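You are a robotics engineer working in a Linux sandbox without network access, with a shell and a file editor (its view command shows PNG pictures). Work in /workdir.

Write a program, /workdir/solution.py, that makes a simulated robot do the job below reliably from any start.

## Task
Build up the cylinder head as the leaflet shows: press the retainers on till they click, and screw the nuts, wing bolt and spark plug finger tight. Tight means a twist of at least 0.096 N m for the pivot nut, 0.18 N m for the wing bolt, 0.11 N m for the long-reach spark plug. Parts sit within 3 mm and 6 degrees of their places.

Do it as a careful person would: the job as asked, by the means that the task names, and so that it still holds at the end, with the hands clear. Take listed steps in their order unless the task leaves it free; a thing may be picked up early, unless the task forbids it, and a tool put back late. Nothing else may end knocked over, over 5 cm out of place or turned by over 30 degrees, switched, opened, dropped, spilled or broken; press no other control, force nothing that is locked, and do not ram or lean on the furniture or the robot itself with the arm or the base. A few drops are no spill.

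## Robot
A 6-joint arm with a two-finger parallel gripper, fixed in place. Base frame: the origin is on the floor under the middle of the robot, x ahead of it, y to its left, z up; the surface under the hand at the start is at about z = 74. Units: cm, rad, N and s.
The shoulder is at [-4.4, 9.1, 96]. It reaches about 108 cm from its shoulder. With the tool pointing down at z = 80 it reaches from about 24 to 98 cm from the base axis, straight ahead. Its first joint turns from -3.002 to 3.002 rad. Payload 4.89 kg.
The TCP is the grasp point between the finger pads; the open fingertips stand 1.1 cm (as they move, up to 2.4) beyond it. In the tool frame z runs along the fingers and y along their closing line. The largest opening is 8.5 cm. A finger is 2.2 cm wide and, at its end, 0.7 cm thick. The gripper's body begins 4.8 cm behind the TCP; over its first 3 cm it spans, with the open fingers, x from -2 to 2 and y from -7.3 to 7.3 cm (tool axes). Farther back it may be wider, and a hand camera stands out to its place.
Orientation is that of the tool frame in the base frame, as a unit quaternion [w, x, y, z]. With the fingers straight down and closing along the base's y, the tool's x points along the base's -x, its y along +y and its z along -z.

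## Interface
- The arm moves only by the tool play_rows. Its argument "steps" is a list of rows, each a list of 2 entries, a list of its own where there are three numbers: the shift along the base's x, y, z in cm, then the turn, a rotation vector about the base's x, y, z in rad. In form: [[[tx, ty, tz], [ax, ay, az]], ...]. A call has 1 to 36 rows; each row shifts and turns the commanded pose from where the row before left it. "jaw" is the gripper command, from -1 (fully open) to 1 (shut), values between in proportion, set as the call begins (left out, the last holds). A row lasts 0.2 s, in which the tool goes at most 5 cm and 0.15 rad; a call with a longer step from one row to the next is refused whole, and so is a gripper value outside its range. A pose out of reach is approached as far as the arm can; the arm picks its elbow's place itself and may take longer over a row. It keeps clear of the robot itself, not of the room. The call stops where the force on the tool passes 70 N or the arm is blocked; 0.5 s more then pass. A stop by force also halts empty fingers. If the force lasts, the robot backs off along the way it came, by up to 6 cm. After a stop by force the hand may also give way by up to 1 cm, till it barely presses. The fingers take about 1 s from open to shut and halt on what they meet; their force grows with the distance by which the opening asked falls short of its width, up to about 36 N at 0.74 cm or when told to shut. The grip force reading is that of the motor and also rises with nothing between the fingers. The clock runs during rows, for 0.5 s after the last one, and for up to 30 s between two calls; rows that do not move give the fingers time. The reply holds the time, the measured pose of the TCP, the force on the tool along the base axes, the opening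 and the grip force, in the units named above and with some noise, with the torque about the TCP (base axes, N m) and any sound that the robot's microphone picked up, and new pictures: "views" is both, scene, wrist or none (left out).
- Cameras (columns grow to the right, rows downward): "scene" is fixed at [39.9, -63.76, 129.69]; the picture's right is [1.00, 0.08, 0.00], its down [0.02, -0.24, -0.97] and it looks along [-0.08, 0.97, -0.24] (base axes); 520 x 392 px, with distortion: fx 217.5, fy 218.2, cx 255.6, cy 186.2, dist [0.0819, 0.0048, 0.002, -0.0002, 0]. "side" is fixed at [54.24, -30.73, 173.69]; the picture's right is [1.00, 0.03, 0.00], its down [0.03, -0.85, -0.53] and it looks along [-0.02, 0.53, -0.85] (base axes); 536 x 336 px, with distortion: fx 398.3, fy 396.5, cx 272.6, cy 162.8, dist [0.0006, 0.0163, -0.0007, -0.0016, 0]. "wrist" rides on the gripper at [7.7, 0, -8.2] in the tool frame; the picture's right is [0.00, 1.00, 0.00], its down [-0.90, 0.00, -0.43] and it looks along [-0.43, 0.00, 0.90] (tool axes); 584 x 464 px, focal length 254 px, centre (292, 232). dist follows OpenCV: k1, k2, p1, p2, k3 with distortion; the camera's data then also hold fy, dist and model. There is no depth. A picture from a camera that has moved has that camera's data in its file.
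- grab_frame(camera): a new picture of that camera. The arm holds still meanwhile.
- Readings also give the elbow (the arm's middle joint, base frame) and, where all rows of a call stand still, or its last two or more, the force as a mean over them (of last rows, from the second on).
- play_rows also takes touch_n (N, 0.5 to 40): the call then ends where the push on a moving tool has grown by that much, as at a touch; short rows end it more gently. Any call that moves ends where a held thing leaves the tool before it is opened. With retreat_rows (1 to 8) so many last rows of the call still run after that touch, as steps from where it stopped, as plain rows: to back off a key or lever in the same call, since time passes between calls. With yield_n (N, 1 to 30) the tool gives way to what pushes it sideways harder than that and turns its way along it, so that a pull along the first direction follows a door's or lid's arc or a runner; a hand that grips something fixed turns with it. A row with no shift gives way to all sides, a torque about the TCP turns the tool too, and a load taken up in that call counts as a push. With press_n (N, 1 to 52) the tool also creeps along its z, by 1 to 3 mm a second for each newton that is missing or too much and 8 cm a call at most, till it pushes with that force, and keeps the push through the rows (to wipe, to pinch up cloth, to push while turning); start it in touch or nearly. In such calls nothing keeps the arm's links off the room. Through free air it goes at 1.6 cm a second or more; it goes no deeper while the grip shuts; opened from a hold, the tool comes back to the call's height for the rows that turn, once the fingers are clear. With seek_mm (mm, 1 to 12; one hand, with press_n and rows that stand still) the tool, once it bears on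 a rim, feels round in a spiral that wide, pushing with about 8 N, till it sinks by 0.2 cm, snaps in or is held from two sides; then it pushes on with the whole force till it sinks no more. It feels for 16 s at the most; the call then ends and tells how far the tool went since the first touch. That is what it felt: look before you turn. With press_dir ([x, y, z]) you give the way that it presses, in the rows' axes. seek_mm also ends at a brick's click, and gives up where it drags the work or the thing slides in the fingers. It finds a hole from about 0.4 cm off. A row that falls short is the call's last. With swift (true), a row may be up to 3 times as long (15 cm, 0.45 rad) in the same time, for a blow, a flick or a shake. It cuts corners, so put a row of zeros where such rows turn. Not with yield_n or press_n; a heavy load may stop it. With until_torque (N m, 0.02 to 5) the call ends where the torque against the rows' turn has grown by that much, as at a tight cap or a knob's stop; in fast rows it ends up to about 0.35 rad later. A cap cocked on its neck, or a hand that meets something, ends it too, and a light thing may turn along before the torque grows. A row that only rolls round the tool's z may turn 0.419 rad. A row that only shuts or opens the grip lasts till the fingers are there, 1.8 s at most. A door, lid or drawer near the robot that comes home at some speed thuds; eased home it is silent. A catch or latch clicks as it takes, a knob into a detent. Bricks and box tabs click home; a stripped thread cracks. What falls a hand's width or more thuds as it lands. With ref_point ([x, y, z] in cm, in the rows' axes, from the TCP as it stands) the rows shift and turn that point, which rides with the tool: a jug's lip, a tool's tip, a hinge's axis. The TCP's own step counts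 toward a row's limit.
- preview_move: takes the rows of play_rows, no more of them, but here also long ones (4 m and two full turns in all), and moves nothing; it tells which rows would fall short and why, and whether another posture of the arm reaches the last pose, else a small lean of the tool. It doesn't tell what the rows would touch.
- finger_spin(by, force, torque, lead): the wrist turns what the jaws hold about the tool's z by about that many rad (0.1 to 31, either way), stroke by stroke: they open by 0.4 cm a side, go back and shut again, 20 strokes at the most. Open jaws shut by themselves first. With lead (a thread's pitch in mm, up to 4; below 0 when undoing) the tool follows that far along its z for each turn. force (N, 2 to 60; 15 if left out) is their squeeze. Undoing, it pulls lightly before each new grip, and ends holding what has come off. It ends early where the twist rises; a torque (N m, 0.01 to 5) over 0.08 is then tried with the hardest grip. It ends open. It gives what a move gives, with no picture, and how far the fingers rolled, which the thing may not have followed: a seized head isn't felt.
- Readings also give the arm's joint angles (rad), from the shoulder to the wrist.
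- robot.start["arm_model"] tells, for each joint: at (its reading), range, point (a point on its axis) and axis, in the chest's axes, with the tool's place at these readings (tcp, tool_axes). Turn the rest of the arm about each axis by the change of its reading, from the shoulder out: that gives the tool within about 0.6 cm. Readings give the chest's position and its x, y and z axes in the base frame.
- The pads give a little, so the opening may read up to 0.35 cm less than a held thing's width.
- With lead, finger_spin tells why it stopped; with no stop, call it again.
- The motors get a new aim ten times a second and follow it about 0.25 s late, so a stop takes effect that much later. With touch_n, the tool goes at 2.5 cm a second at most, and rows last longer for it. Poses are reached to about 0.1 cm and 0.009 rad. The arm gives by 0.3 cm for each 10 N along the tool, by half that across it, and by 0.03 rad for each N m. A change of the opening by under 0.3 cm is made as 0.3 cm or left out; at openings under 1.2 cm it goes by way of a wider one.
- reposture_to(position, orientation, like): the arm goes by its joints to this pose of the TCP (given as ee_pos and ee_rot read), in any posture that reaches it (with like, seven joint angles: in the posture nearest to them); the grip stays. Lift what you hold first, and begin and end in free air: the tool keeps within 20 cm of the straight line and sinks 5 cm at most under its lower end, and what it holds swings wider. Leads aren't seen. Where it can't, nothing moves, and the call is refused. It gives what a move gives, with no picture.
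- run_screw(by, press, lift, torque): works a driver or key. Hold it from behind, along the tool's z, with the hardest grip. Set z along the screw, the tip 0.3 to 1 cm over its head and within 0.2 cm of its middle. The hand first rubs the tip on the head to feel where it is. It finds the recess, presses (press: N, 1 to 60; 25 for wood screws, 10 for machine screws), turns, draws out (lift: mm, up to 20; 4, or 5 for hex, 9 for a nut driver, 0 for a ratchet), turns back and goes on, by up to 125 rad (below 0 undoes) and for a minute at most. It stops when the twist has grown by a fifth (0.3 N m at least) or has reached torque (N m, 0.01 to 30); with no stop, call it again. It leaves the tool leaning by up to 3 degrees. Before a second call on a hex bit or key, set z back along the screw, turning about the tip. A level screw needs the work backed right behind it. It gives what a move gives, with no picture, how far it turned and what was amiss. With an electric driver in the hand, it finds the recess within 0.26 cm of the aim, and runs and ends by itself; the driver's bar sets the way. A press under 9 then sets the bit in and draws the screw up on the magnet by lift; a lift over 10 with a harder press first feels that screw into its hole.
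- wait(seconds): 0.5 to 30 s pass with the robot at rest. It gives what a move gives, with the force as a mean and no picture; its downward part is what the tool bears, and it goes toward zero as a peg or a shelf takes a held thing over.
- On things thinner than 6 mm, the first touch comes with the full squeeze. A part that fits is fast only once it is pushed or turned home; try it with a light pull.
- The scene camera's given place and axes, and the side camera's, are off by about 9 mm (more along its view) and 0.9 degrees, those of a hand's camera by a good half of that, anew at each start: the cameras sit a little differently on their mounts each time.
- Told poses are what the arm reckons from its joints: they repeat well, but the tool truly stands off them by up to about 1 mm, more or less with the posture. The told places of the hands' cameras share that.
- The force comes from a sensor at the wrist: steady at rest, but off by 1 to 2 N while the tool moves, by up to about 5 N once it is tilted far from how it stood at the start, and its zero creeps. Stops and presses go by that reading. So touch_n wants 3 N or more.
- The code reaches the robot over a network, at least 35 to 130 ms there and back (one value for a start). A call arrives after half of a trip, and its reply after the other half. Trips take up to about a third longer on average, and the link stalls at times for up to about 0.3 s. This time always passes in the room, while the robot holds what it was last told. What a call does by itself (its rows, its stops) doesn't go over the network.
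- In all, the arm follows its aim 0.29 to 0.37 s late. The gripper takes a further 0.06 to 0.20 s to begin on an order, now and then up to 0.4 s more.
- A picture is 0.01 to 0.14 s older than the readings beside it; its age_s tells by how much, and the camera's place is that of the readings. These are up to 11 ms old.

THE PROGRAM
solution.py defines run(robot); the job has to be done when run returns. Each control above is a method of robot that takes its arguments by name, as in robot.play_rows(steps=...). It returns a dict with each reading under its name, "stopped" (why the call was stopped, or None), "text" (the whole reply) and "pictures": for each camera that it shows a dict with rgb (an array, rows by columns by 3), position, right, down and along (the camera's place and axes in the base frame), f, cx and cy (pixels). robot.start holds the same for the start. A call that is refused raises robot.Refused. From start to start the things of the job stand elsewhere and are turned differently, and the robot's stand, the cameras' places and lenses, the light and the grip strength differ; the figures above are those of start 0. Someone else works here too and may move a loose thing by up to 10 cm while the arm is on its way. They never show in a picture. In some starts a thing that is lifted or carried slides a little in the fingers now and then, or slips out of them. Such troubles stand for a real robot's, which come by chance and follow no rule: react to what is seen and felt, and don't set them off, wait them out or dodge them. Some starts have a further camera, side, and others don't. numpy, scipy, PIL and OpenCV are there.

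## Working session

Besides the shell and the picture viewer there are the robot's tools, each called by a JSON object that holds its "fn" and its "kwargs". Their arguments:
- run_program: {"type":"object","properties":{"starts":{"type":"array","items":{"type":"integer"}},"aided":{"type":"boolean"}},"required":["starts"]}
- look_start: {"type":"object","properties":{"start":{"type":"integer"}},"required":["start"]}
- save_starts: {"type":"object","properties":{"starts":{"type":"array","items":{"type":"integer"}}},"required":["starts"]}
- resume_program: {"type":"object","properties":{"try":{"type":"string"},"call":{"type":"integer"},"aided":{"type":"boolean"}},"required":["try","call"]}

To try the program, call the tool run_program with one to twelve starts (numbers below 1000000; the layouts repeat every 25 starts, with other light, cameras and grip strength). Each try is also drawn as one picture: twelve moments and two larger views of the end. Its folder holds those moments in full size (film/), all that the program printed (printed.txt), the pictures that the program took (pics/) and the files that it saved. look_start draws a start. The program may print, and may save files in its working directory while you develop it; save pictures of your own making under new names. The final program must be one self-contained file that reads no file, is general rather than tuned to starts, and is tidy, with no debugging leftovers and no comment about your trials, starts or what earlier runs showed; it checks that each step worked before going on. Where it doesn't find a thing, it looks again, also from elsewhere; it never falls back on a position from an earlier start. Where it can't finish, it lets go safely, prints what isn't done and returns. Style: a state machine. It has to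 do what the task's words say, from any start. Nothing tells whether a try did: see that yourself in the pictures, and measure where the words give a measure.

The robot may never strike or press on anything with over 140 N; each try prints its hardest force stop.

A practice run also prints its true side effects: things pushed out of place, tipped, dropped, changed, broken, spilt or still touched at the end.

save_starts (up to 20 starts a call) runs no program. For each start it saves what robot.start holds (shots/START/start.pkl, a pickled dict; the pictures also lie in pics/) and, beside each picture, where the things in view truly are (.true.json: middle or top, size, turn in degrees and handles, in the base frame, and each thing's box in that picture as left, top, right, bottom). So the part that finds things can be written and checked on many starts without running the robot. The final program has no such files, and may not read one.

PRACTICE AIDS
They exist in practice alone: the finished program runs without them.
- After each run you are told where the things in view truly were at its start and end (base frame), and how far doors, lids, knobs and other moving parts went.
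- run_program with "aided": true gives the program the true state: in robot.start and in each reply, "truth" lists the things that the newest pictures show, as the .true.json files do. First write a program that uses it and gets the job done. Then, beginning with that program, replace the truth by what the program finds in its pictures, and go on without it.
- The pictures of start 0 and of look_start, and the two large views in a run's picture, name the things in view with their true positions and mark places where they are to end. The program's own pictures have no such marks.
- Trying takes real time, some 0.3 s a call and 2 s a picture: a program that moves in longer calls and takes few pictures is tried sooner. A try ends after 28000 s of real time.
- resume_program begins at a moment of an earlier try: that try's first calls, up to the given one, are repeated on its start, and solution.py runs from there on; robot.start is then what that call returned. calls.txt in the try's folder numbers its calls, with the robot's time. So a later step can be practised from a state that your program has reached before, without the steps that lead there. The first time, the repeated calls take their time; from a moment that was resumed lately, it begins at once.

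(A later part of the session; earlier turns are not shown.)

```bash
cd /workdir; ls; ls src dev runs; wc -l src/*.py
```

```text
dev
pics
runs
shots
solution.py
src
start0
dev:
aidlib.py
ba.py
cal_test.py
collect.py
crops.py
dims.py
lay.py
m1.py
m2.py
m3.py
m4.py
old_bench.py
orth.py
plan_test.py
pr.sh
tools.py
vlib.py
x1.py
x10.py
x11.py
x12.py
x2.py
x3.py
x4.py
x5.py
x6.py
x7.py
x8.py
x9.py
xbase.py

runs:
002_start1
004_start1
005_start1
006_start0
007_start1
008_start1
009_start1
010_start1
011_start1
012_start1
013_start1
014_start15
015_start15
016_start15
017_start15
018_start15
019_start15
020_start15
021_start15
022_start15
023_start15
024_start15
025_start15
026_start15
027_start100
027_start101
028_start100
029_start101
029_start102
029_start103
029_start104
029_start105
029_start106
029_start107
029_start108
029_start109
029_start110
029_start111
029_start125

src:
10_geometry.py
20_arm.py
30_bench.py
40_planner.py
50_vision.py
55_search.py
  113 src/10_geometry.py
  152 src/20_arm.py
  240 src/30_bench.py
  161 src/40_planner.py
  257 src/50_vision.py
  115 src/55_search.py
 1038 total
```

```bash
cd /workdir; cat src/10_geometry.py src/20_arm.py
```

```text
"""Builds up a cylinder head as its leaflet shows, guided by the wrist camera and by touch.

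Lengths are in cm and angles in rad. A pose is a 4 x 4 matrix in the robot's base frame.
"""
import itertools

import cv2
import numpy as np
from scipy import fft
from scipy.optimize import least_squares
from scipy.spatial.transform import Rotation

# ---------------------------------------------------------------------------------------------
# Poses
# ---------------------------------------------------------------------------------------------

DEG = np.pi / 180
UP = np.array([0.0, 0.0, 1.0])


def frame(rotation=None, origin=(0, 0, 0)):
    pose = np.eye(4)
    if rotation is not None:
        pose[:3, :3] = rotation
    pose[:3, 3] = origin
    return pose


def rot(vector):
    return cv2.Rodrigues(np.asarray(vector, float))[0]


def rotvec(rotation):
    return Rotation.from_matrix(rotation).as_rotvec()


def level(x, y, z, yaw=0.0):
    """An upright pose."""
    return frame(rot(yaw * UP), (x, y, z))


def shifted(pose, shift):
    return frame(pose[:3, :3], pose[:3, 3] + shift)


def turned(pose, vector, pivot):
    """The pose turned by a rotation vector about a point."""
    rotation = rot(vector)
    return frame(rotation @ pose[:3, :3], pivot + rotation @ (pose[:3, 3] - pivot))


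def inverse(pose):
    return frame(pose[:3, :3].T, -pose[:3, :3].T @ pose[:3, 3])


def apply(pose, points):
    return np.asarray(points, float) @ pose[:3, :3].T + pose[:3, 3]


def unit(vectors):
    return vectors / np.maximum(np.linalg.norm(vectors, axis=-1, keepdims=True), 1e-9)


def wrap(angle):
    return (angle + np.pi) % (2 * np.pi) - np.pi


def azimuth(vector):
    return np.arctan2(vector[1], vector[0])


def heading(angle):
    return np.array([np.cos(angle), np.sin(angle), 0.0])


def swing(source, target):
    """The smallest rotation vector that takes one unit vector to another."""
    axis = np.cross(source, target)
    return unit(axis) * np.arctan2(np.linalg.norm(axis), np.dot(source, target))


def gap(a, b):
    """The level distance between two poses."""
    return np.hypot(*(a[:2, 3] - b[:2, 3]))


def hand(yaw, lean=0.0, roll=0.0):
    """A tool orientation: fingers down and closing along y, then leant about the closing line
    (camera upward if positive), rolled across it and turned about the vertical."""
    return rot(yaw * UP) @ rot([roll, 0, 0]) @ rot([0, lean, 0]) @ np.diag([-1.0, 1.0, -1.0])


def tilt_and_yaw(pose):
    tilt = swing(-UP, pose[:3, 2])
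    return tilt, azimuth(-(rot(-tilt) @ pose[:3, 0]))


def line(a, b, step):
    """Poses from a (left out) to b along a straight line, for small changes of orientation."""
    shift, turn = b[:3, 3] - a[:3, 3], rotvec(b[:3, :3] @ a[:3, :3].T)
    count = int(max(1, np.ceil(np.linalg.norm(shift) / step), np.ceil(np.linalg.norm(turn) / 0.1)))
    return [frame(rot(turn * s) @ a[:3, :3], a[:3, 3] + shift * s)
            for s in np.arange(1, count + 1) / count]


class Setback(Exception):
    """A step did not go as planned; the job tries again from a safe state."""


class Slip(Setback):
    """The held part left the fingers."""


# ---------------------------------------------------------------------------------------------
# The arm
# ---------------------------------------------------------------------------------------------

MAX_OPENING = 8.5
PAD_HALF_WIDTH = 1.1
PAD_THICKNESS = 0.7
ROLL_LIMIT = 2.88
STILL = [[0.0, 0.0, 0.0], [0.0, 0.0, 0.0]]


def fingertip(opening):
    """How far the fingertips stand beyond the TCP."""
    return np.interp(opening, [0, 1, 2, 3, 4, 5, 7, 8.5],
                     [2.41, 2.45, 2.44, 2.36, 2.25, 2.10, 1.63, 1.10])


def finger_balls(opening):
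    """Balls (x, y, z, radius) in the tool frame that cover the fingers and their links."""
    tip, half = fingertip(opening), opening / 2
    balls = []
    for back, thickness in ((0, 0.7), (0.7, 1.1), (1.5, 1.1), (2.3, 1.2), (3.1, 1.3), (3.9, 1.7)):
        balls += [(x, half + y, tip - back, 0.0)
                  for x in np.linspace(-PAD_HALF_WIDTH, PAD_HALF_WIDTH, 4) for y in (0, thickness)]
    share = opening / MAX_OPENING
    outer = np.linspace((half + 2.5, tip - 5.1), (5.5 + 0.9 * share, -6.8 - 1.5 * share), 6)
    inner = np.linspace((half + 0.9, tip - 4.6), (1.3, -8.2), 5)
    balls += [(x, y, z, 0.85) for y, z in outer for x in (-0.7, 0.7)]
    balls += [(x, y, z, 0.8) for y, z in inner for x in (-1.35, 1.35)]
    balls = np.array(balls)
    return np.vstack([balls, balls * [1, -1, 1, 1]])


BODY_BALLS = np.array(
    [(0, y, -7.0, 2.3) for y in (-3.6, -1.8, 0, 1.8, 3.6)]
    + [(0, 0, z, 4.4) for z in np.arange(-9.5, -20, -2.0)]
    + [(0, 0, z, 5.2) for z in (-21, -24, -27)]
    + [(8.5, 0, -9.7, 3.2), (5.5, 0, -11, 2.4)])


class Kinematics:
    """Closed-form joint angles of the arm in the posture that it starts in."""

    def __init__(self, start):
        model = start["arm_model"]
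        origin, axes = np.array(start["chest position"]), np.array(start["chest axes"])
        points = origin + np.array(model["point"]) @ axes
        joint_axes = np.array(model["axis"]) @ axes
        side = joint_axes[1]

        def span(a, b):
            return np.linalg.norm(np.cross(points[a] - points[b], side))

        self.base = points[0]
        self.upper, self.fore = span(3, 1), span(4, 3)
        self.fore_offset = (points[4] - points[0]) @ side
        self.offset = (points[6] - points[0]) @ side
        self.wrist = (points[5] - points[6]) @ joint_axes[5]
        self.tool = (origin + np.array(model["tcp"]) @ axes - points[5]) @ joint_axes[6]

    def solve(self, poses):
        """For each pose: is it well within reach, the first and last joint, and balls on the arm."""
        poses = np.asarray(poses).reshape(-1, 4, 4)
        across, along = poses[:, :3, 0], poses[:, :3, 2]
        centre = poses[:, :3, 3] - self.tool * along - self.base
        radius = np.maximum(np.hypot(centre[:, 0], centre[:, 1]), self.offset)
        first = np.arctan2(centre[:, 1], centre[:, 0]) - np.arcsin(self.offset / radius)
        out = np.stack([np.cos(first), np.sin(first), 0 * first], 1)
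        side = np.cross(UP, out)
        link = unit(np.cross(side, along))
        wrist = centre + self.wrist * link
        forward, height = (wrist * out).sum(1), wrist[:, 2]
        reach = np.hypot(forward, height)
        last = np.arctan2((np.cross(link, across) * along).sum(1), (link * across).sum(1))
        fine = ((reach < self.upper + self.fore - 0.6) & (reach > 19) & (forward > 10)
                & (abs(last) < ROLL_LIMIT) & (abs((side * along).sum(1)) < 0.9))
        cosine = (self.upper ** 2 + reach ** 2 - self.fore ** 2) / (2 * self.upper * reach)
        lift = (np.arctan2(forward, height) - np.arccos(np.clip(cosine, -1, 1)))[:, None]
        elbow = self.upper * (np.sin(lift) * out + np.cos(lift) * UP) + self.fore_offset * side
        fore_end = wrist + (self.fore_offset - self.offset) * side
        centres = [wrist, wrist + 2.5 * link, (wrist + centre) / 2, centre - 2.5 * link,
                   (wrist + fore_end) / 2, fore_end - 2 * side]
        centres += [fore_end + share * (elbow - fore_end) for share in (0, 0.15, 0.3, 0.5)]
        return fine, first, last, np.stack(centres, 1) + self.base


class Arm:
    """Plays poses as rows and keeps the newest readings."""

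    def __init__(self, robot):
        self.robot = robot
        self.kinematics = Kinematics(robot.start)
        self.read(robot.start)
        self.aim = self.pose
        self.opening = self.width

    def read(self, reply):
        w, x, y, z = reply["ee_rot"]
        self.reply = reply
        self.pose = frame(Rotation.from_quat([x, y, z, w]).as_matrix(), reply["ee_pos"])
        self.width = reply["width"]
        self.force = np.array(reply.get("mean force", reply["wrist_force"]))
        self.torque = np.array(reply["torque"])

    def call(self, rows, **options):
        """One call of play_rows. Tells whether it stopped early."""
        self.read(self.robot.play_rows(steps=rows, **options))
        stopped = self.reply["stopped"] or ""
        if "left the tool" in stopped:
            self.aim = self.pose
            raise Slip("the part slipped out of the fingers")
        if "out of reach" in self.reply["text"]:
            self.aim = self.pose
            raise Setback("a pose was out of reach")
        return bool(stopped)

    def play(self, poses, rest=0, **options):
        """Goes through the poses, one to a row. Tells whether a touch or a twist ended the move."""
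        rows = []
        for pose in poses:
            shift = np.round(pose[:3, 3] - self.aim[:3, 3], 2)
            turn = np.round(rotvec(pose[:3, :3] @ self.aim[:3, :3].T), 4)
            self.aim = frame(rot(turn) @ self.aim[:3, :3], self.aim[:3, 3] + shift)
            rows.append([shift.tolist(), turn.tolist()])
        rows += [STILL] * rest
        for first in range(0, len(rows), 36):
            if self.call(rows[first:first + 36], **options):
                self.aim = self.pose
                if "touch_n" not in options and "until_torque" not in options:
                    raise Setback("the arm was stopped on its way")
                return True
        return False

    def slide(self, shift, step=1.0, **options):
        """A straight move from the commanded pose."""
        return self.play(line(self.aim, shifted(self.aim, shift), step), **options)

    def rest(self, rows=3, **options):
        self.call([STILL] * rows, **options)

    def set_jaws(self, opening):
        self.opening = float(np.clip(opening, 0, MAX_OPENING))
        self.rest(1, jaw=1 - 2 * self.opening / MAX_OPENING)

    def picture(self):
        self.rest(1, views="wrist")
        return self.reply["pictures"]["wrist"]

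    def roll(self):
        return self.reply["joint angles"][-1]
```

```bash
cd /workdir; cat src/30_bench.py
```

```text
# ---------------------------------------------------------------------------------------------
# Shapes
# ---------------------------------------------------------------------------------------------


class Solid:
    """A convex body between two level outlines. The camera looks for its edges unless it is
    'plain'; a 'mark' is only a line on another body."""

    def __init__(self, bottom, top, z0, z1, role="body"):
        self.low = np.c_[bottom, np.full(len(bottom), z0)]
        self.high = np.c_[top, np.full(len(top), z1)]
        self.role = role
        self.round = False

    def moved(self, pose):
        self.low, self.high = apply(pose, self.low), apply(pose, self.high)
        return self

    def faces(self):
        """The normals of the sides, the bottom and the top, and a point on each."""
        sides = unit(np.cross(np.roll(self.low, -1, 0) - self.low, self.high - self.low))
        up = unit(np.cross(self.low, np.roll(self.low, -1, 0)).sum(0))
        return np.vstack([sides, -up, up]), np.vstack([self.low, self.low[0], self.high[0]])

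    def edges(self, spacing):
        """Rows of a point on an edge, the edge's direction and the normals of its two faces."""
        *sides, down, up = self.faces()[0]
        lines = []
        for k, side in enumerate(sides):
            following = (k + 1) % len(sides)
            lines.append((self.high[k], self.high[following], side, up))
            if self.role == "body":
                lines.append((self.low[k], self.low[following], side, down))
                lines.append((self.low[k], self.high[k], sides[k - 1], side))
        rows = []
        for a, b, first, second in lines:
            count = int(np.linalg.norm(b - a) / spacing + 0.7)
            rows += [(a + (b - a) * (k + 0.5) / count, unit(b - a), first, second) for k in range(count)]
        return rows


def polygon(width, sides):
    """The outline of a regular polygon, by its width across the flats."""
    angles = (np.arange(sides) + 0.5) * 2 * np.pi / sides
    return width / 2 / np.cos(np.pi / sides) * np.c_[np.cos(angles), np.sin(angles)]


def oblong(half_x, half_y, corner=0.0):
    """The outline of a rectangle with rounded corners."""
    steps = np.linspace(0, np.pi / 2, 4) if corner else [0.0]
    return np.array([np.array([sx * (half_x - corner), sy * (half_y - corner)])
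                     + corner * heading(k * np.pi / 2 + step)[:2]
                     for k, (sx, sy) in enumerate([(1, 1), (-1, 1), (-1, -1), (1, -1)]) for step in steps])


def prism(outline, z0, z1, at=(0, 0), role="body"):
    outline = np.add(outline, at)
    return Solid(outline, outline, z0, z1, role)


def drum(width, z0, z1, at=(0, 0), top=None, role="body"):
    sides = 20 if width > 1 else 16
    solid = Solid(polygon(width, sides) + at, polygon(top or width, sides) + at, z0, z1, role)
    solid.round = True
    return solid


def mark(outline, z, at=(0, 0)):
    return prism(outline, z - 0.01, z, at, "mark")


def hole(width, z, at=(0, 0)):
    return mark(polygon(width, 12 if width > 0.7 else 8), z, at)


class Shape:
    """Solids joined to one thing, with points along the edges that a camera can see of it."""

    def __init__(self, solids, spacing=0.25):
        self.bodies = [solid for solid in solids if solid.role != "mark"]
        faces = [solid.faces() for solid in self.bodies]
        self.normals = np.vstack([normals for normals, _ in faces])
        self.offsets = np.concatenate([(normals * points).sum(1) for normals, points in faces])
        self.firsts = np.cumsum([0] + [len(normals) for normals, _ in faces[:-1]])
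        self.corners = [np.vstack([solid.low, solid.high]) for solid in self.bodies]
        low = np.array([corners.min(0) for corners in self.corners])
        high = np.array([corners.max(0) for corners in self.corners])
        self.centres, self.halves = (low + high) / 2, (high - low) / 2
        self.round = np.array([solid.round for solid in self.bodies])
        self.middle = (low.min(0) + high.max(0)) / 2
        self.radius = np.linalg.norm(np.vstack(self.corners) - self.middle, axis=1).max()
        edges, marks = [np.array([row for solid in solids if solid.role == role
                                  for row in solid.edges(spacing)]).reshape(-1, 4, 3)
                        for role in ("body", "mark")]
        point, _, first, second = edges.transpose(1, 0, 2)
        buried = sum(self.contains(point + 0.02 * way) for way in (first + second, first - second, second - first))
        self.edges = np.vstack([edges[buried % 2 == 0], marks])
        self.on_body = np.arange(len(self.edges)) < len(self.edges) - len(marks)

    def contains(self, points):
        heights = points @ self.normals.T - self.offsets
        return (np.maximum.reduceat(heights, self.firsts, 1) < 0).any(1)

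    def hides(self, points, eye):
        """Whether the shape stands between each point and the eye."""
        near = points @ self.normals.T - self.offsets + 0.02
        far = eye @ self.normals.T - self.offsets + 0.02
        share = near / np.where(near == far, 1e-9, near - far)
        enter = np.where(near > 0, np.where(far > 0, 2, share), 0)
        leave = np.where(far > 0, share, 1)
        return (np.maximum.reduceat(enter, self.firsts, 1) < np.minimum.reduceat(leave, self.firsts, 1)).any(1)

    def outline(self, eye):
        """Which edge points show from the eye: creases, and the contours of round faces."""
        point, _, first, second = self.edges.transpose(1, 0, 2)
        a, b = ((eye - point) * first).sum(1) > 0, ((eye - point) * second).sum(1) > 0
        shown = np.flatnonzero(np.where((first * second).sum(1) > 0.8, a != b, a | b))
        return shown[~self.hides(point[shown], eye)]

    def distance(self, points):
        """How far each point is from the boxes and drums round the bodies; negative inside."""
        offset = np.abs(points[..., None, :] - self.centres)
        excess = offset - self.halves
        radial = np.hypot(offset[..., 0], offset[..., 1]) - self.halves[:, 0]
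        excess[..., 0] = np.where(self.round, radial, excess[..., 0])
        excess[..., 1] = np.where(self.round, -99, excess[..., 1])
        return (np.linalg.norm(np.maximum(excess, 0), axis=-1) + np.minimum(excess.max(-1), 0)).min(-1)


# ---------------------------------------------------------------------------------------------
# What stands on the bench
# ---------------------------------------------------------------------------------------------

# The head's frame has its origin on the table under the centre post, x toward the valves and the
# plug hole toward -y. A part's frame has its origin at the end that goes on first and its z upward
# when fitted; a rocker's x points to its tapered end.
SIDES = (-2.6, 2.6)
VALVE_X, SOCKET_X = 2.6, -2.4
PLUG_HOLE = (0.0, -9.0)
STUD_TOP = 16.0
RACK_HOLES = {"rod": [(0, 7.45), (0, 2.95)], "bolt": [(0, -2.03)], "plug": [(0, -7.32)]}
STAND_HEIGHT = 1.4
LEAFLET_SLOPE = 54 * DEG
WING = np.array([(0.3, 8.2), (1.1, 8.2), (1.75, 8.95), (1.73, 9.72), (1.0, 9.76), (0.3, 9.05)])
ON_EDGE = frame(rot([np.pi / 2, 0, 0]))

SHAPES = {
    "spring": Shape([drum(2.25, 0, 2.4), hole(1.68, 2.4)]),
    "retainer": Shape([drum(1.7, 0, 0.3, role="plain"), drum(2.38, 0.3, 1.07), hole(0.7, 1.07)]),
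    "nut": Shape([prism(polygon(1.66, 6), 0.03, 1.14), hole(0.95, 1.2)]),
    "rod": Shape([drum(0.58, 0, 10.45)], 0.32),
    "rocker": Shape([drum(1.87, 0, 1.33), drum(1.5, 0, 1.33, (-2.42, 0)), hole(0.97, 1.33),
                     prism([(-2.42, -0.74), (0, -0.74), (0, 0.74), (-2.42, 0.74)], 0, 1.33),
                     prism([(0, -0.85), (3.13, -0.41), (3.13, 0.41), (0, 0.85)], 0, 1.33)]),
    "gasket": Shape([prism(oblong(0.35, 5.3), 0, 0.27, (x, 0), "plain") for x in (-5.03, 5.03)]
                    + [prism(oblong(4.9, 0.35), 0, 0.27, (0, y), "plain") for y in (-5.45, 5.45)]
                    + [mark(oblong(5.39, 5.8, 0.8), 0.28), mark(oblong(4.68, 5.09, 0.55), 0.28)], 0.45),
    "cover": Shape([Solid(oblong(5.36, 5.76, 0.7), oblong(4.74, 5.14, 0.7), 0, 6.5),
                    prism(oblong(1.68, 2.3, 0.6), 6.5, 8.07), hole(0.7, 8.07)], 0.35),
    "bolt": Shape([drum(0.58, 0, 7.75), drum(1.6, 7.75, 7.95), drum(1.06, 7.95, 9.0)]
                  + [prism(WING, -0.2, 0.2).moved(level(0, 0, 0, yaw) @ ON_EDGE) for yaw in (0, np.pi)]),
    "plug": Shape([drum(1.35, 0, 1.87), drum(1.92, 1.87, 2.95), prism(polygon(2.1, 6), 2.95, 4.02),
                   drum(1.3, 4.02, 7.2, top=1.02), drum(0.45, 7.2, 8.1)]),
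    "head": Shape([prism(oblong(7, 10), 0, 0.65, (0, -2.2)),
                   prism(oblong(5.1, 5.5, 1), 0.65, 9.4, role="plain"),
                   prism(oblong(5.38, 5.78), 9.4, 10.03), drum(1.78, 10.03, 12.03), hole(1.3, 12.03),
                   mark(oblong(4.62, 5.02, 0.5), 10.7), mark(oblong(4.42, 4.82, 0.3), 10.7),
                   prism(oblong(3.2, 3.2), 0.65, 6, (0, -8.2), "plain"),
                   prism(oblong(1.9, 2.9), 6, 8.47, (0, -7.9), "plain"), hole(1.5, 8.47, PLUG_HOLE),
                   prism(oblong(3, 1.5), 2.5, 8.5, (0, 6.5), "plain")]
                  + [drum(1.1, 0.65, 1.2, (x, y), role="plain") for x in (-6.1, 6.1) for y in (-11.15, 6.8)]
                  + [solid for y in SIDES for solid in (
                      drum(1.3, 10, 10.55, (SOCKET_X, y), role="plain"), hole(1.0, 10.6, (SOCKET_X, y)),
                      drum(1.4, 10, 13.6, (0, y), role="plain"), drum(0.78, 13.6, STUD_TOP, (0, y)),
                      drum(0.6, 10, 13.5, (VALVE_X, y), role="plain"))], 0.3),
    "rack": Shape([prism(oblong(1.67, 9.46), 0, 3), hole(0.72, 3, *RACK_HOLES["bolt"]),
                   hole(1.5, 3, *RACK_HOLES["plug"])], 0.3),
    "stand": Shape([prism(oblong(6, 4.3), 0, STAND_HEIGHT, role="plain")]),
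    "leaflet": Shape([prism(oblong(16.4, 21), -25, 0, (16.4, 0), "plain"),
                      mark(oblong(16.4, 21), 0.01, (16.4, 0))], 1.0),
}
SHAFTS = ("rod", "bolt", "plug")


class Thing:
    def __init__(self, kind, pose, shape=None):
        self.kind, self.pose = kind, pose
        self.shape = shape or SHAPES[kind]
        self.fitted = False

    @property
    def middle(self):
        return apply(self.pose, self.shape.middle)

    @property
    def upright(self):
        return self.pose[2, 2] > 0.95

    def points(self):
        """Points all over the thing's bodies, in its own frame."""
        return np.vstack([np.linspace(solid.low, solid.high, int(np.ptp(corners[:, 2]) / 1.5) + 2)
                          [:, ::4 if solid.round else 1].reshape(-1, 3)
                          for solid, corners in zip(self.shape.bodies, self.shape.corners)])

    def distance(self, points):
        return self.shape.distance(apply(inverse(self.pose), points))

    def hides(self, points, eye):
        back = inverse(self.pose)
        return self.shape.hides(apply(back, points), apply(back, eye))


class Bench:
    """The table's height and the things on it, as far as they have been found."""

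    def __init__(self, table):
        self.table = table
        self.things = []

    def all(self, kind):
        return [thing for thing in self.things if thing.kind == kind]

    def loose(self, kind):
        return [thing for thing in self.all(kind) if not thing.fitted]

    @property
    def head(self):
        return self.all("head")[0]

    def distance(self, points, skip=(), limit=9.0):
        """How far each point is from the nearest thing, up to a limit."""
        nearest = np.full(np.shape(points)[:-1], limit)
        for thing in self.things:
            if thing not in skip:
                close = np.linalg.norm(points - thing.middle, axis=-1) < thing.shape.radius + limit
                nearest[close] = np.minimum(nearest[close], thing.distance(points[close]))
        return nearest
```

```bash
cd /workdir; cat src/40_planner.py
```

```text
# ---------------------------------------------------------------------------------------------
# Planning: clearance, routes and grasps
# ---------------------------------------------------------------------------------------------

ARM_RADIUS = 5.5
TRAVEL_MARGIN = 1.8
APPROACH = 5.0


class Hold:
    """A way to take a part: a point between the pads and the closing line (None: any across its
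    axis), both in the part's frame, the width there, the fingertips' least height over what the
    part rests on, and whether the part can be fitted from this hold."""

    def __init__(self, point, closing, width, floor=0.15, depth=1.2, fits=False):
        self.point, self.closing = np.array(point, float), closing
        self.width, self.floor, self.depth, self.fits = width, floor, depth, fits


HOLDS = {
    "spring": [Hold((0, 0, 1.8), None, 2.3, depth=0.75, fits=True), Hold((0, 0, 1.2), None, 2.3)],
    "retainer": [Hold((0, 0, 0.7), None, 2.35, depth=0.45, fits=True),
                 Hold((0, 0, 0.55), None, 2.35)],
    "nut": [Hold((0, 0, 0.7), heading(k * 60 * DEG), 1.7, depth=0.45, fits=True) for k in range(3)]
           + [Hold((0, 0, 0.6), None, 1.96)],
    "rod": [Hold((0, 0, 9.7), None, 0.6, depth=1.0, fits=True), Hold((0, 0, 7.5), None, 0.6, 0.06),
            Hold((0, 0, 5.25), None, 0.6, 0.06)],
    "rocker": [Hold((0, 0, 0.8), (0, 1, 0), 1.9, depth=0.5, fits=True),
               Hold((0, 0, 0.7), (0, 1, 0), 1.9), Hold((0.05, 0, 0.7), (1, 0, 0), 6.35)],
    "gasket": [Hold((x, 0, 0.15), (1, 0, 0), 0.7, 0.05, 0.25, True) for x in (-5, 5)]
              + [Hold((0, y, 0.15), (0, 1, 0), 0.7, 0.05, 0.25, True) for y in (-5.4, 5.4)],
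    "cover": [Hold((0, 0, 7.5), (1, 0, 0), 3.35, depth=0.6, fits=True),
              Hold((0, 0, 7.5), (0, 1, 0), 4.6, depth=0.6, fits=True)],
    "bolt": [Hold((0, 0, 5.7), None, 0.6, fits=True), Hold((0, 0, 6.4), None, 0.6, 0.1),
             Hold((0, 0, 4.0), None, 0.6, 0.1)],
    "plug": [Hold((0, 0, 6.0), None, 1.2, fits=True), Hold((0, 0, 5.5), None, 1.2),
             Hold((0, 0, 3.4), None, 2.4), Hold((0, 0, 0.7), None, 1.4),
             Hold((0, 0, 4.05), (0, 0, 1), 8.1)],
}


class Grasp:
    def __init__(self, pose, hold, opening, direct, cost):
        self.pose, self.hold, self.opening = pose, hold, opening
        self.direct, self.cost = direct, cost


class Planner:
    def __init__(self, arm, bench):
        self.arm, self.bench = arm, bench
        self.kinematics = arm.kinematics

    def clearance(self, poses, opening, skip=(), load=None):
        """For each tool pose the room round the robot and the points it carries (tool frame);
        far below zero if the arm does not reach it."""
        poses = np.asarray(poses).reshape(-1, 4, 4)
        balls = [finger_balls(opening), BODY_BALLS]
        if load is not None:
            balls.append(np.c_[load, np.zeros(len(load))])
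        balls = np.vstack(balls)
        fine, _, _, links = self.kinematics.solve(poses)
        room = np.full(len(poses), -99.0)
        if fine.any():
            points = balls[:, :3] @ poses[fine, :3, :3].transpose(0, 2, 1) + poses[fine, None, :3, 3]
            points = np.concatenate([points, links[fine]], 1)
            radii = np.r_[balls[:, 3], np.full(links.shape[1], ARM_RADIUS)]
            over_table = points[..., 2] - self.bench.table + np.where(radii == 0, 0.6, 0)
            room[fine] = (np.minimum(self.bench.distance(points, skip), over_table) - radii).min(1)
        return room

    def sweep(self, a, b, step):
        """Poses on the straight line from a to b, with the wrist rolling the way that it can."""
        _, first, last, _ = self.kinematics.solve([a, b])
        (tilt_a, yaw_a), (tilt_b, yaw_b) = tilt_and_yaw(a), tilt_and_yaw(b)
        natural = (first[1] - first[0]) - (last[1] - last[0])
        turn = natural + wrap(yaw_b - yaw_a - natural)
        shift, tilt = b[:3, 3] - a[:3, 3], tilt_b - tilt_a
        count = int(np.ceil(max(1, np.linalg.norm(shift) / step, (abs(turn) + np.linalg.norm(tilt)) / 0.14)))
        return [frame(rot(tilt_a + share * tilt) @ hand(yaw_a + share * turn), a[:3, 3] + share * shift)
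                for share in np.arange(1, count + 1) / count]

    def route(self, goal, opening, skip=(), load=None):
        """Rows' poses from where the arm is to the goal: up, across and down."""
        start = self.arm.aim
        step = 4.0 if load is None else 3.0
        tight = min(0.2, self.clearance([start], opening, skip, load)[0] - 0.1)
        heights = self.bench.table + np.array([0, 9, 13, 17, 21, 25, 29, 34, 40])
        for pull, height in sorted(itertools.product((0, 8, 18), heights), key=lambda k: k[1] + 1.5 * k[0]):
            a, b = [shifted(pose, max(0, height - pose[2, 3]) * UP
                            - pull * heading(azimuth(pose[:3, 3] - self.kinematics.base)))
                    for pose in (start, goal)]
            across = self.sweep(a, b, step)
            if self.clearance(across, opening, skip, load).min() < TRAVEL_MARGIN:
                continue
            if self.clearance(line(start, a, 2) + line(b, goal, 2), opening, skip, load).min() < tight:
                continue
            up = line(start, a, step) + [a] if not np.allclose(start, a) else []
            down = [b] + line(b, goal, step) if not np.allclose(goal, b) else []
            return up + across + down
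        return None

    def grasp_pose(self, part, hold, rotation, opening):
        """The tool pose that has the hold's point between the pads, as deep as the table allows."""
        point = apply(part.pose, hold.point)
        across, closing, along = rotation.T
        sideways = -0.6 * np.clip(across[2] / 0.7, -1, 1) if part.kind in SHAFTS else 0.0
        overhang = (PAD_HALF_WIDTH * abs(across[2]) + sideways * across[2]
                    + (opening / 2 + PAD_THICKNESS) * abs(closing[2]))
        floor = self.bench.table + hold.floor
        depth = min(hold.depth, (point[2] - floor - overhang) / -along[2])
        if depth < 0.08:
            return None
        return frame(rotation, point - sideways * across - (fingertip(hold.width) - depth) * along)

    def grasp_options(self, part, direct):
        """All grasps that fit the part's shape, whatever stands round it."""
        axis = part.pose[:3, 2]
        lying = abs(axis[2]) < 0.7
        for rank, hold in enumerate(HOLDS[part.kind]):
            if direct and not (hold.fits and (part.upright or part.kind in ("bolt", "plug"))):
                continue
            if hold.closing is not None:
                closing = part.pose[:3, :3] @ hold.closing
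                yaws = azimuth(closing) + np.array([-90, 90]) * DEG
                if abs(closing[2]) > 0.35:
                    continue
            elif lying:
                yaws = azimuth(axis) + np.array([0] if direct else [0, np.pi])
            else:
                yaws = np.arange(24) * 15 * DEG
            if direct:
                tilts = [(lean, 0) for lean in ((45, 38, 30) if lying else (0,))]
            else:
                rolls = (0, 12, -12, 22, -22, 32, -32) if lying and hold.closing is None else (0,)
                tilts = itertools.product((0, 12, -12, 24, -24, 36, -36), rolls)
            for (lean, roll), yaw, spare in itertools.product(tilts, yaws, (1.6, 0.8)):
                opening = min(hold.width + spare, MAX_OPENING)
                pose = self.grasp_pose(part, hold, hand(yaw, lean * DEG, roll * DEG), opening)
                if pose is not None:
                    awkward = (45 - lean) / 15 if direct and lying else (abs(lean) + 2 * abs(roll)) / 15
                    yield Grasp(pose, hold, opening, direct, awkward + 0.2 * rank + (spare < 1))

    def grasps(self, part, direct):
        """The grasps that have room, best first. A direct one lets the part be fitted at once."""
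        options = list(self.grasp_options(part, direct))
        found = []
        for opening in {grasp.opening for grasp in options}:
            group = [grasp for grasp in options if grasp.opening == opening]
            room = np.full(len(group), 99.0)
            for rise in (0, 1.5, 3, APPROACH):
                alive = np.flatnonzero(room > 0.2)
                poses = [shifted(group[k].pose, rise * UP) for k in alive]
                room[alive] = np.minimum(room[alive], self.clearance(poses, opening, [part]))
            last = self.kinematics.solve([grasp.pose for grasp in group])[2]
            for grasp, spare, roll in zip(group, room, last):
                if spare > 0.2:
                    grasp.cost += 4 * max(0, 0.7 - spare) + 0.15 * abs(roll - self.arm.roll())
                    found.append(grasp)
        return sorted(found, key=lambda grasp: grasp.cost)
```

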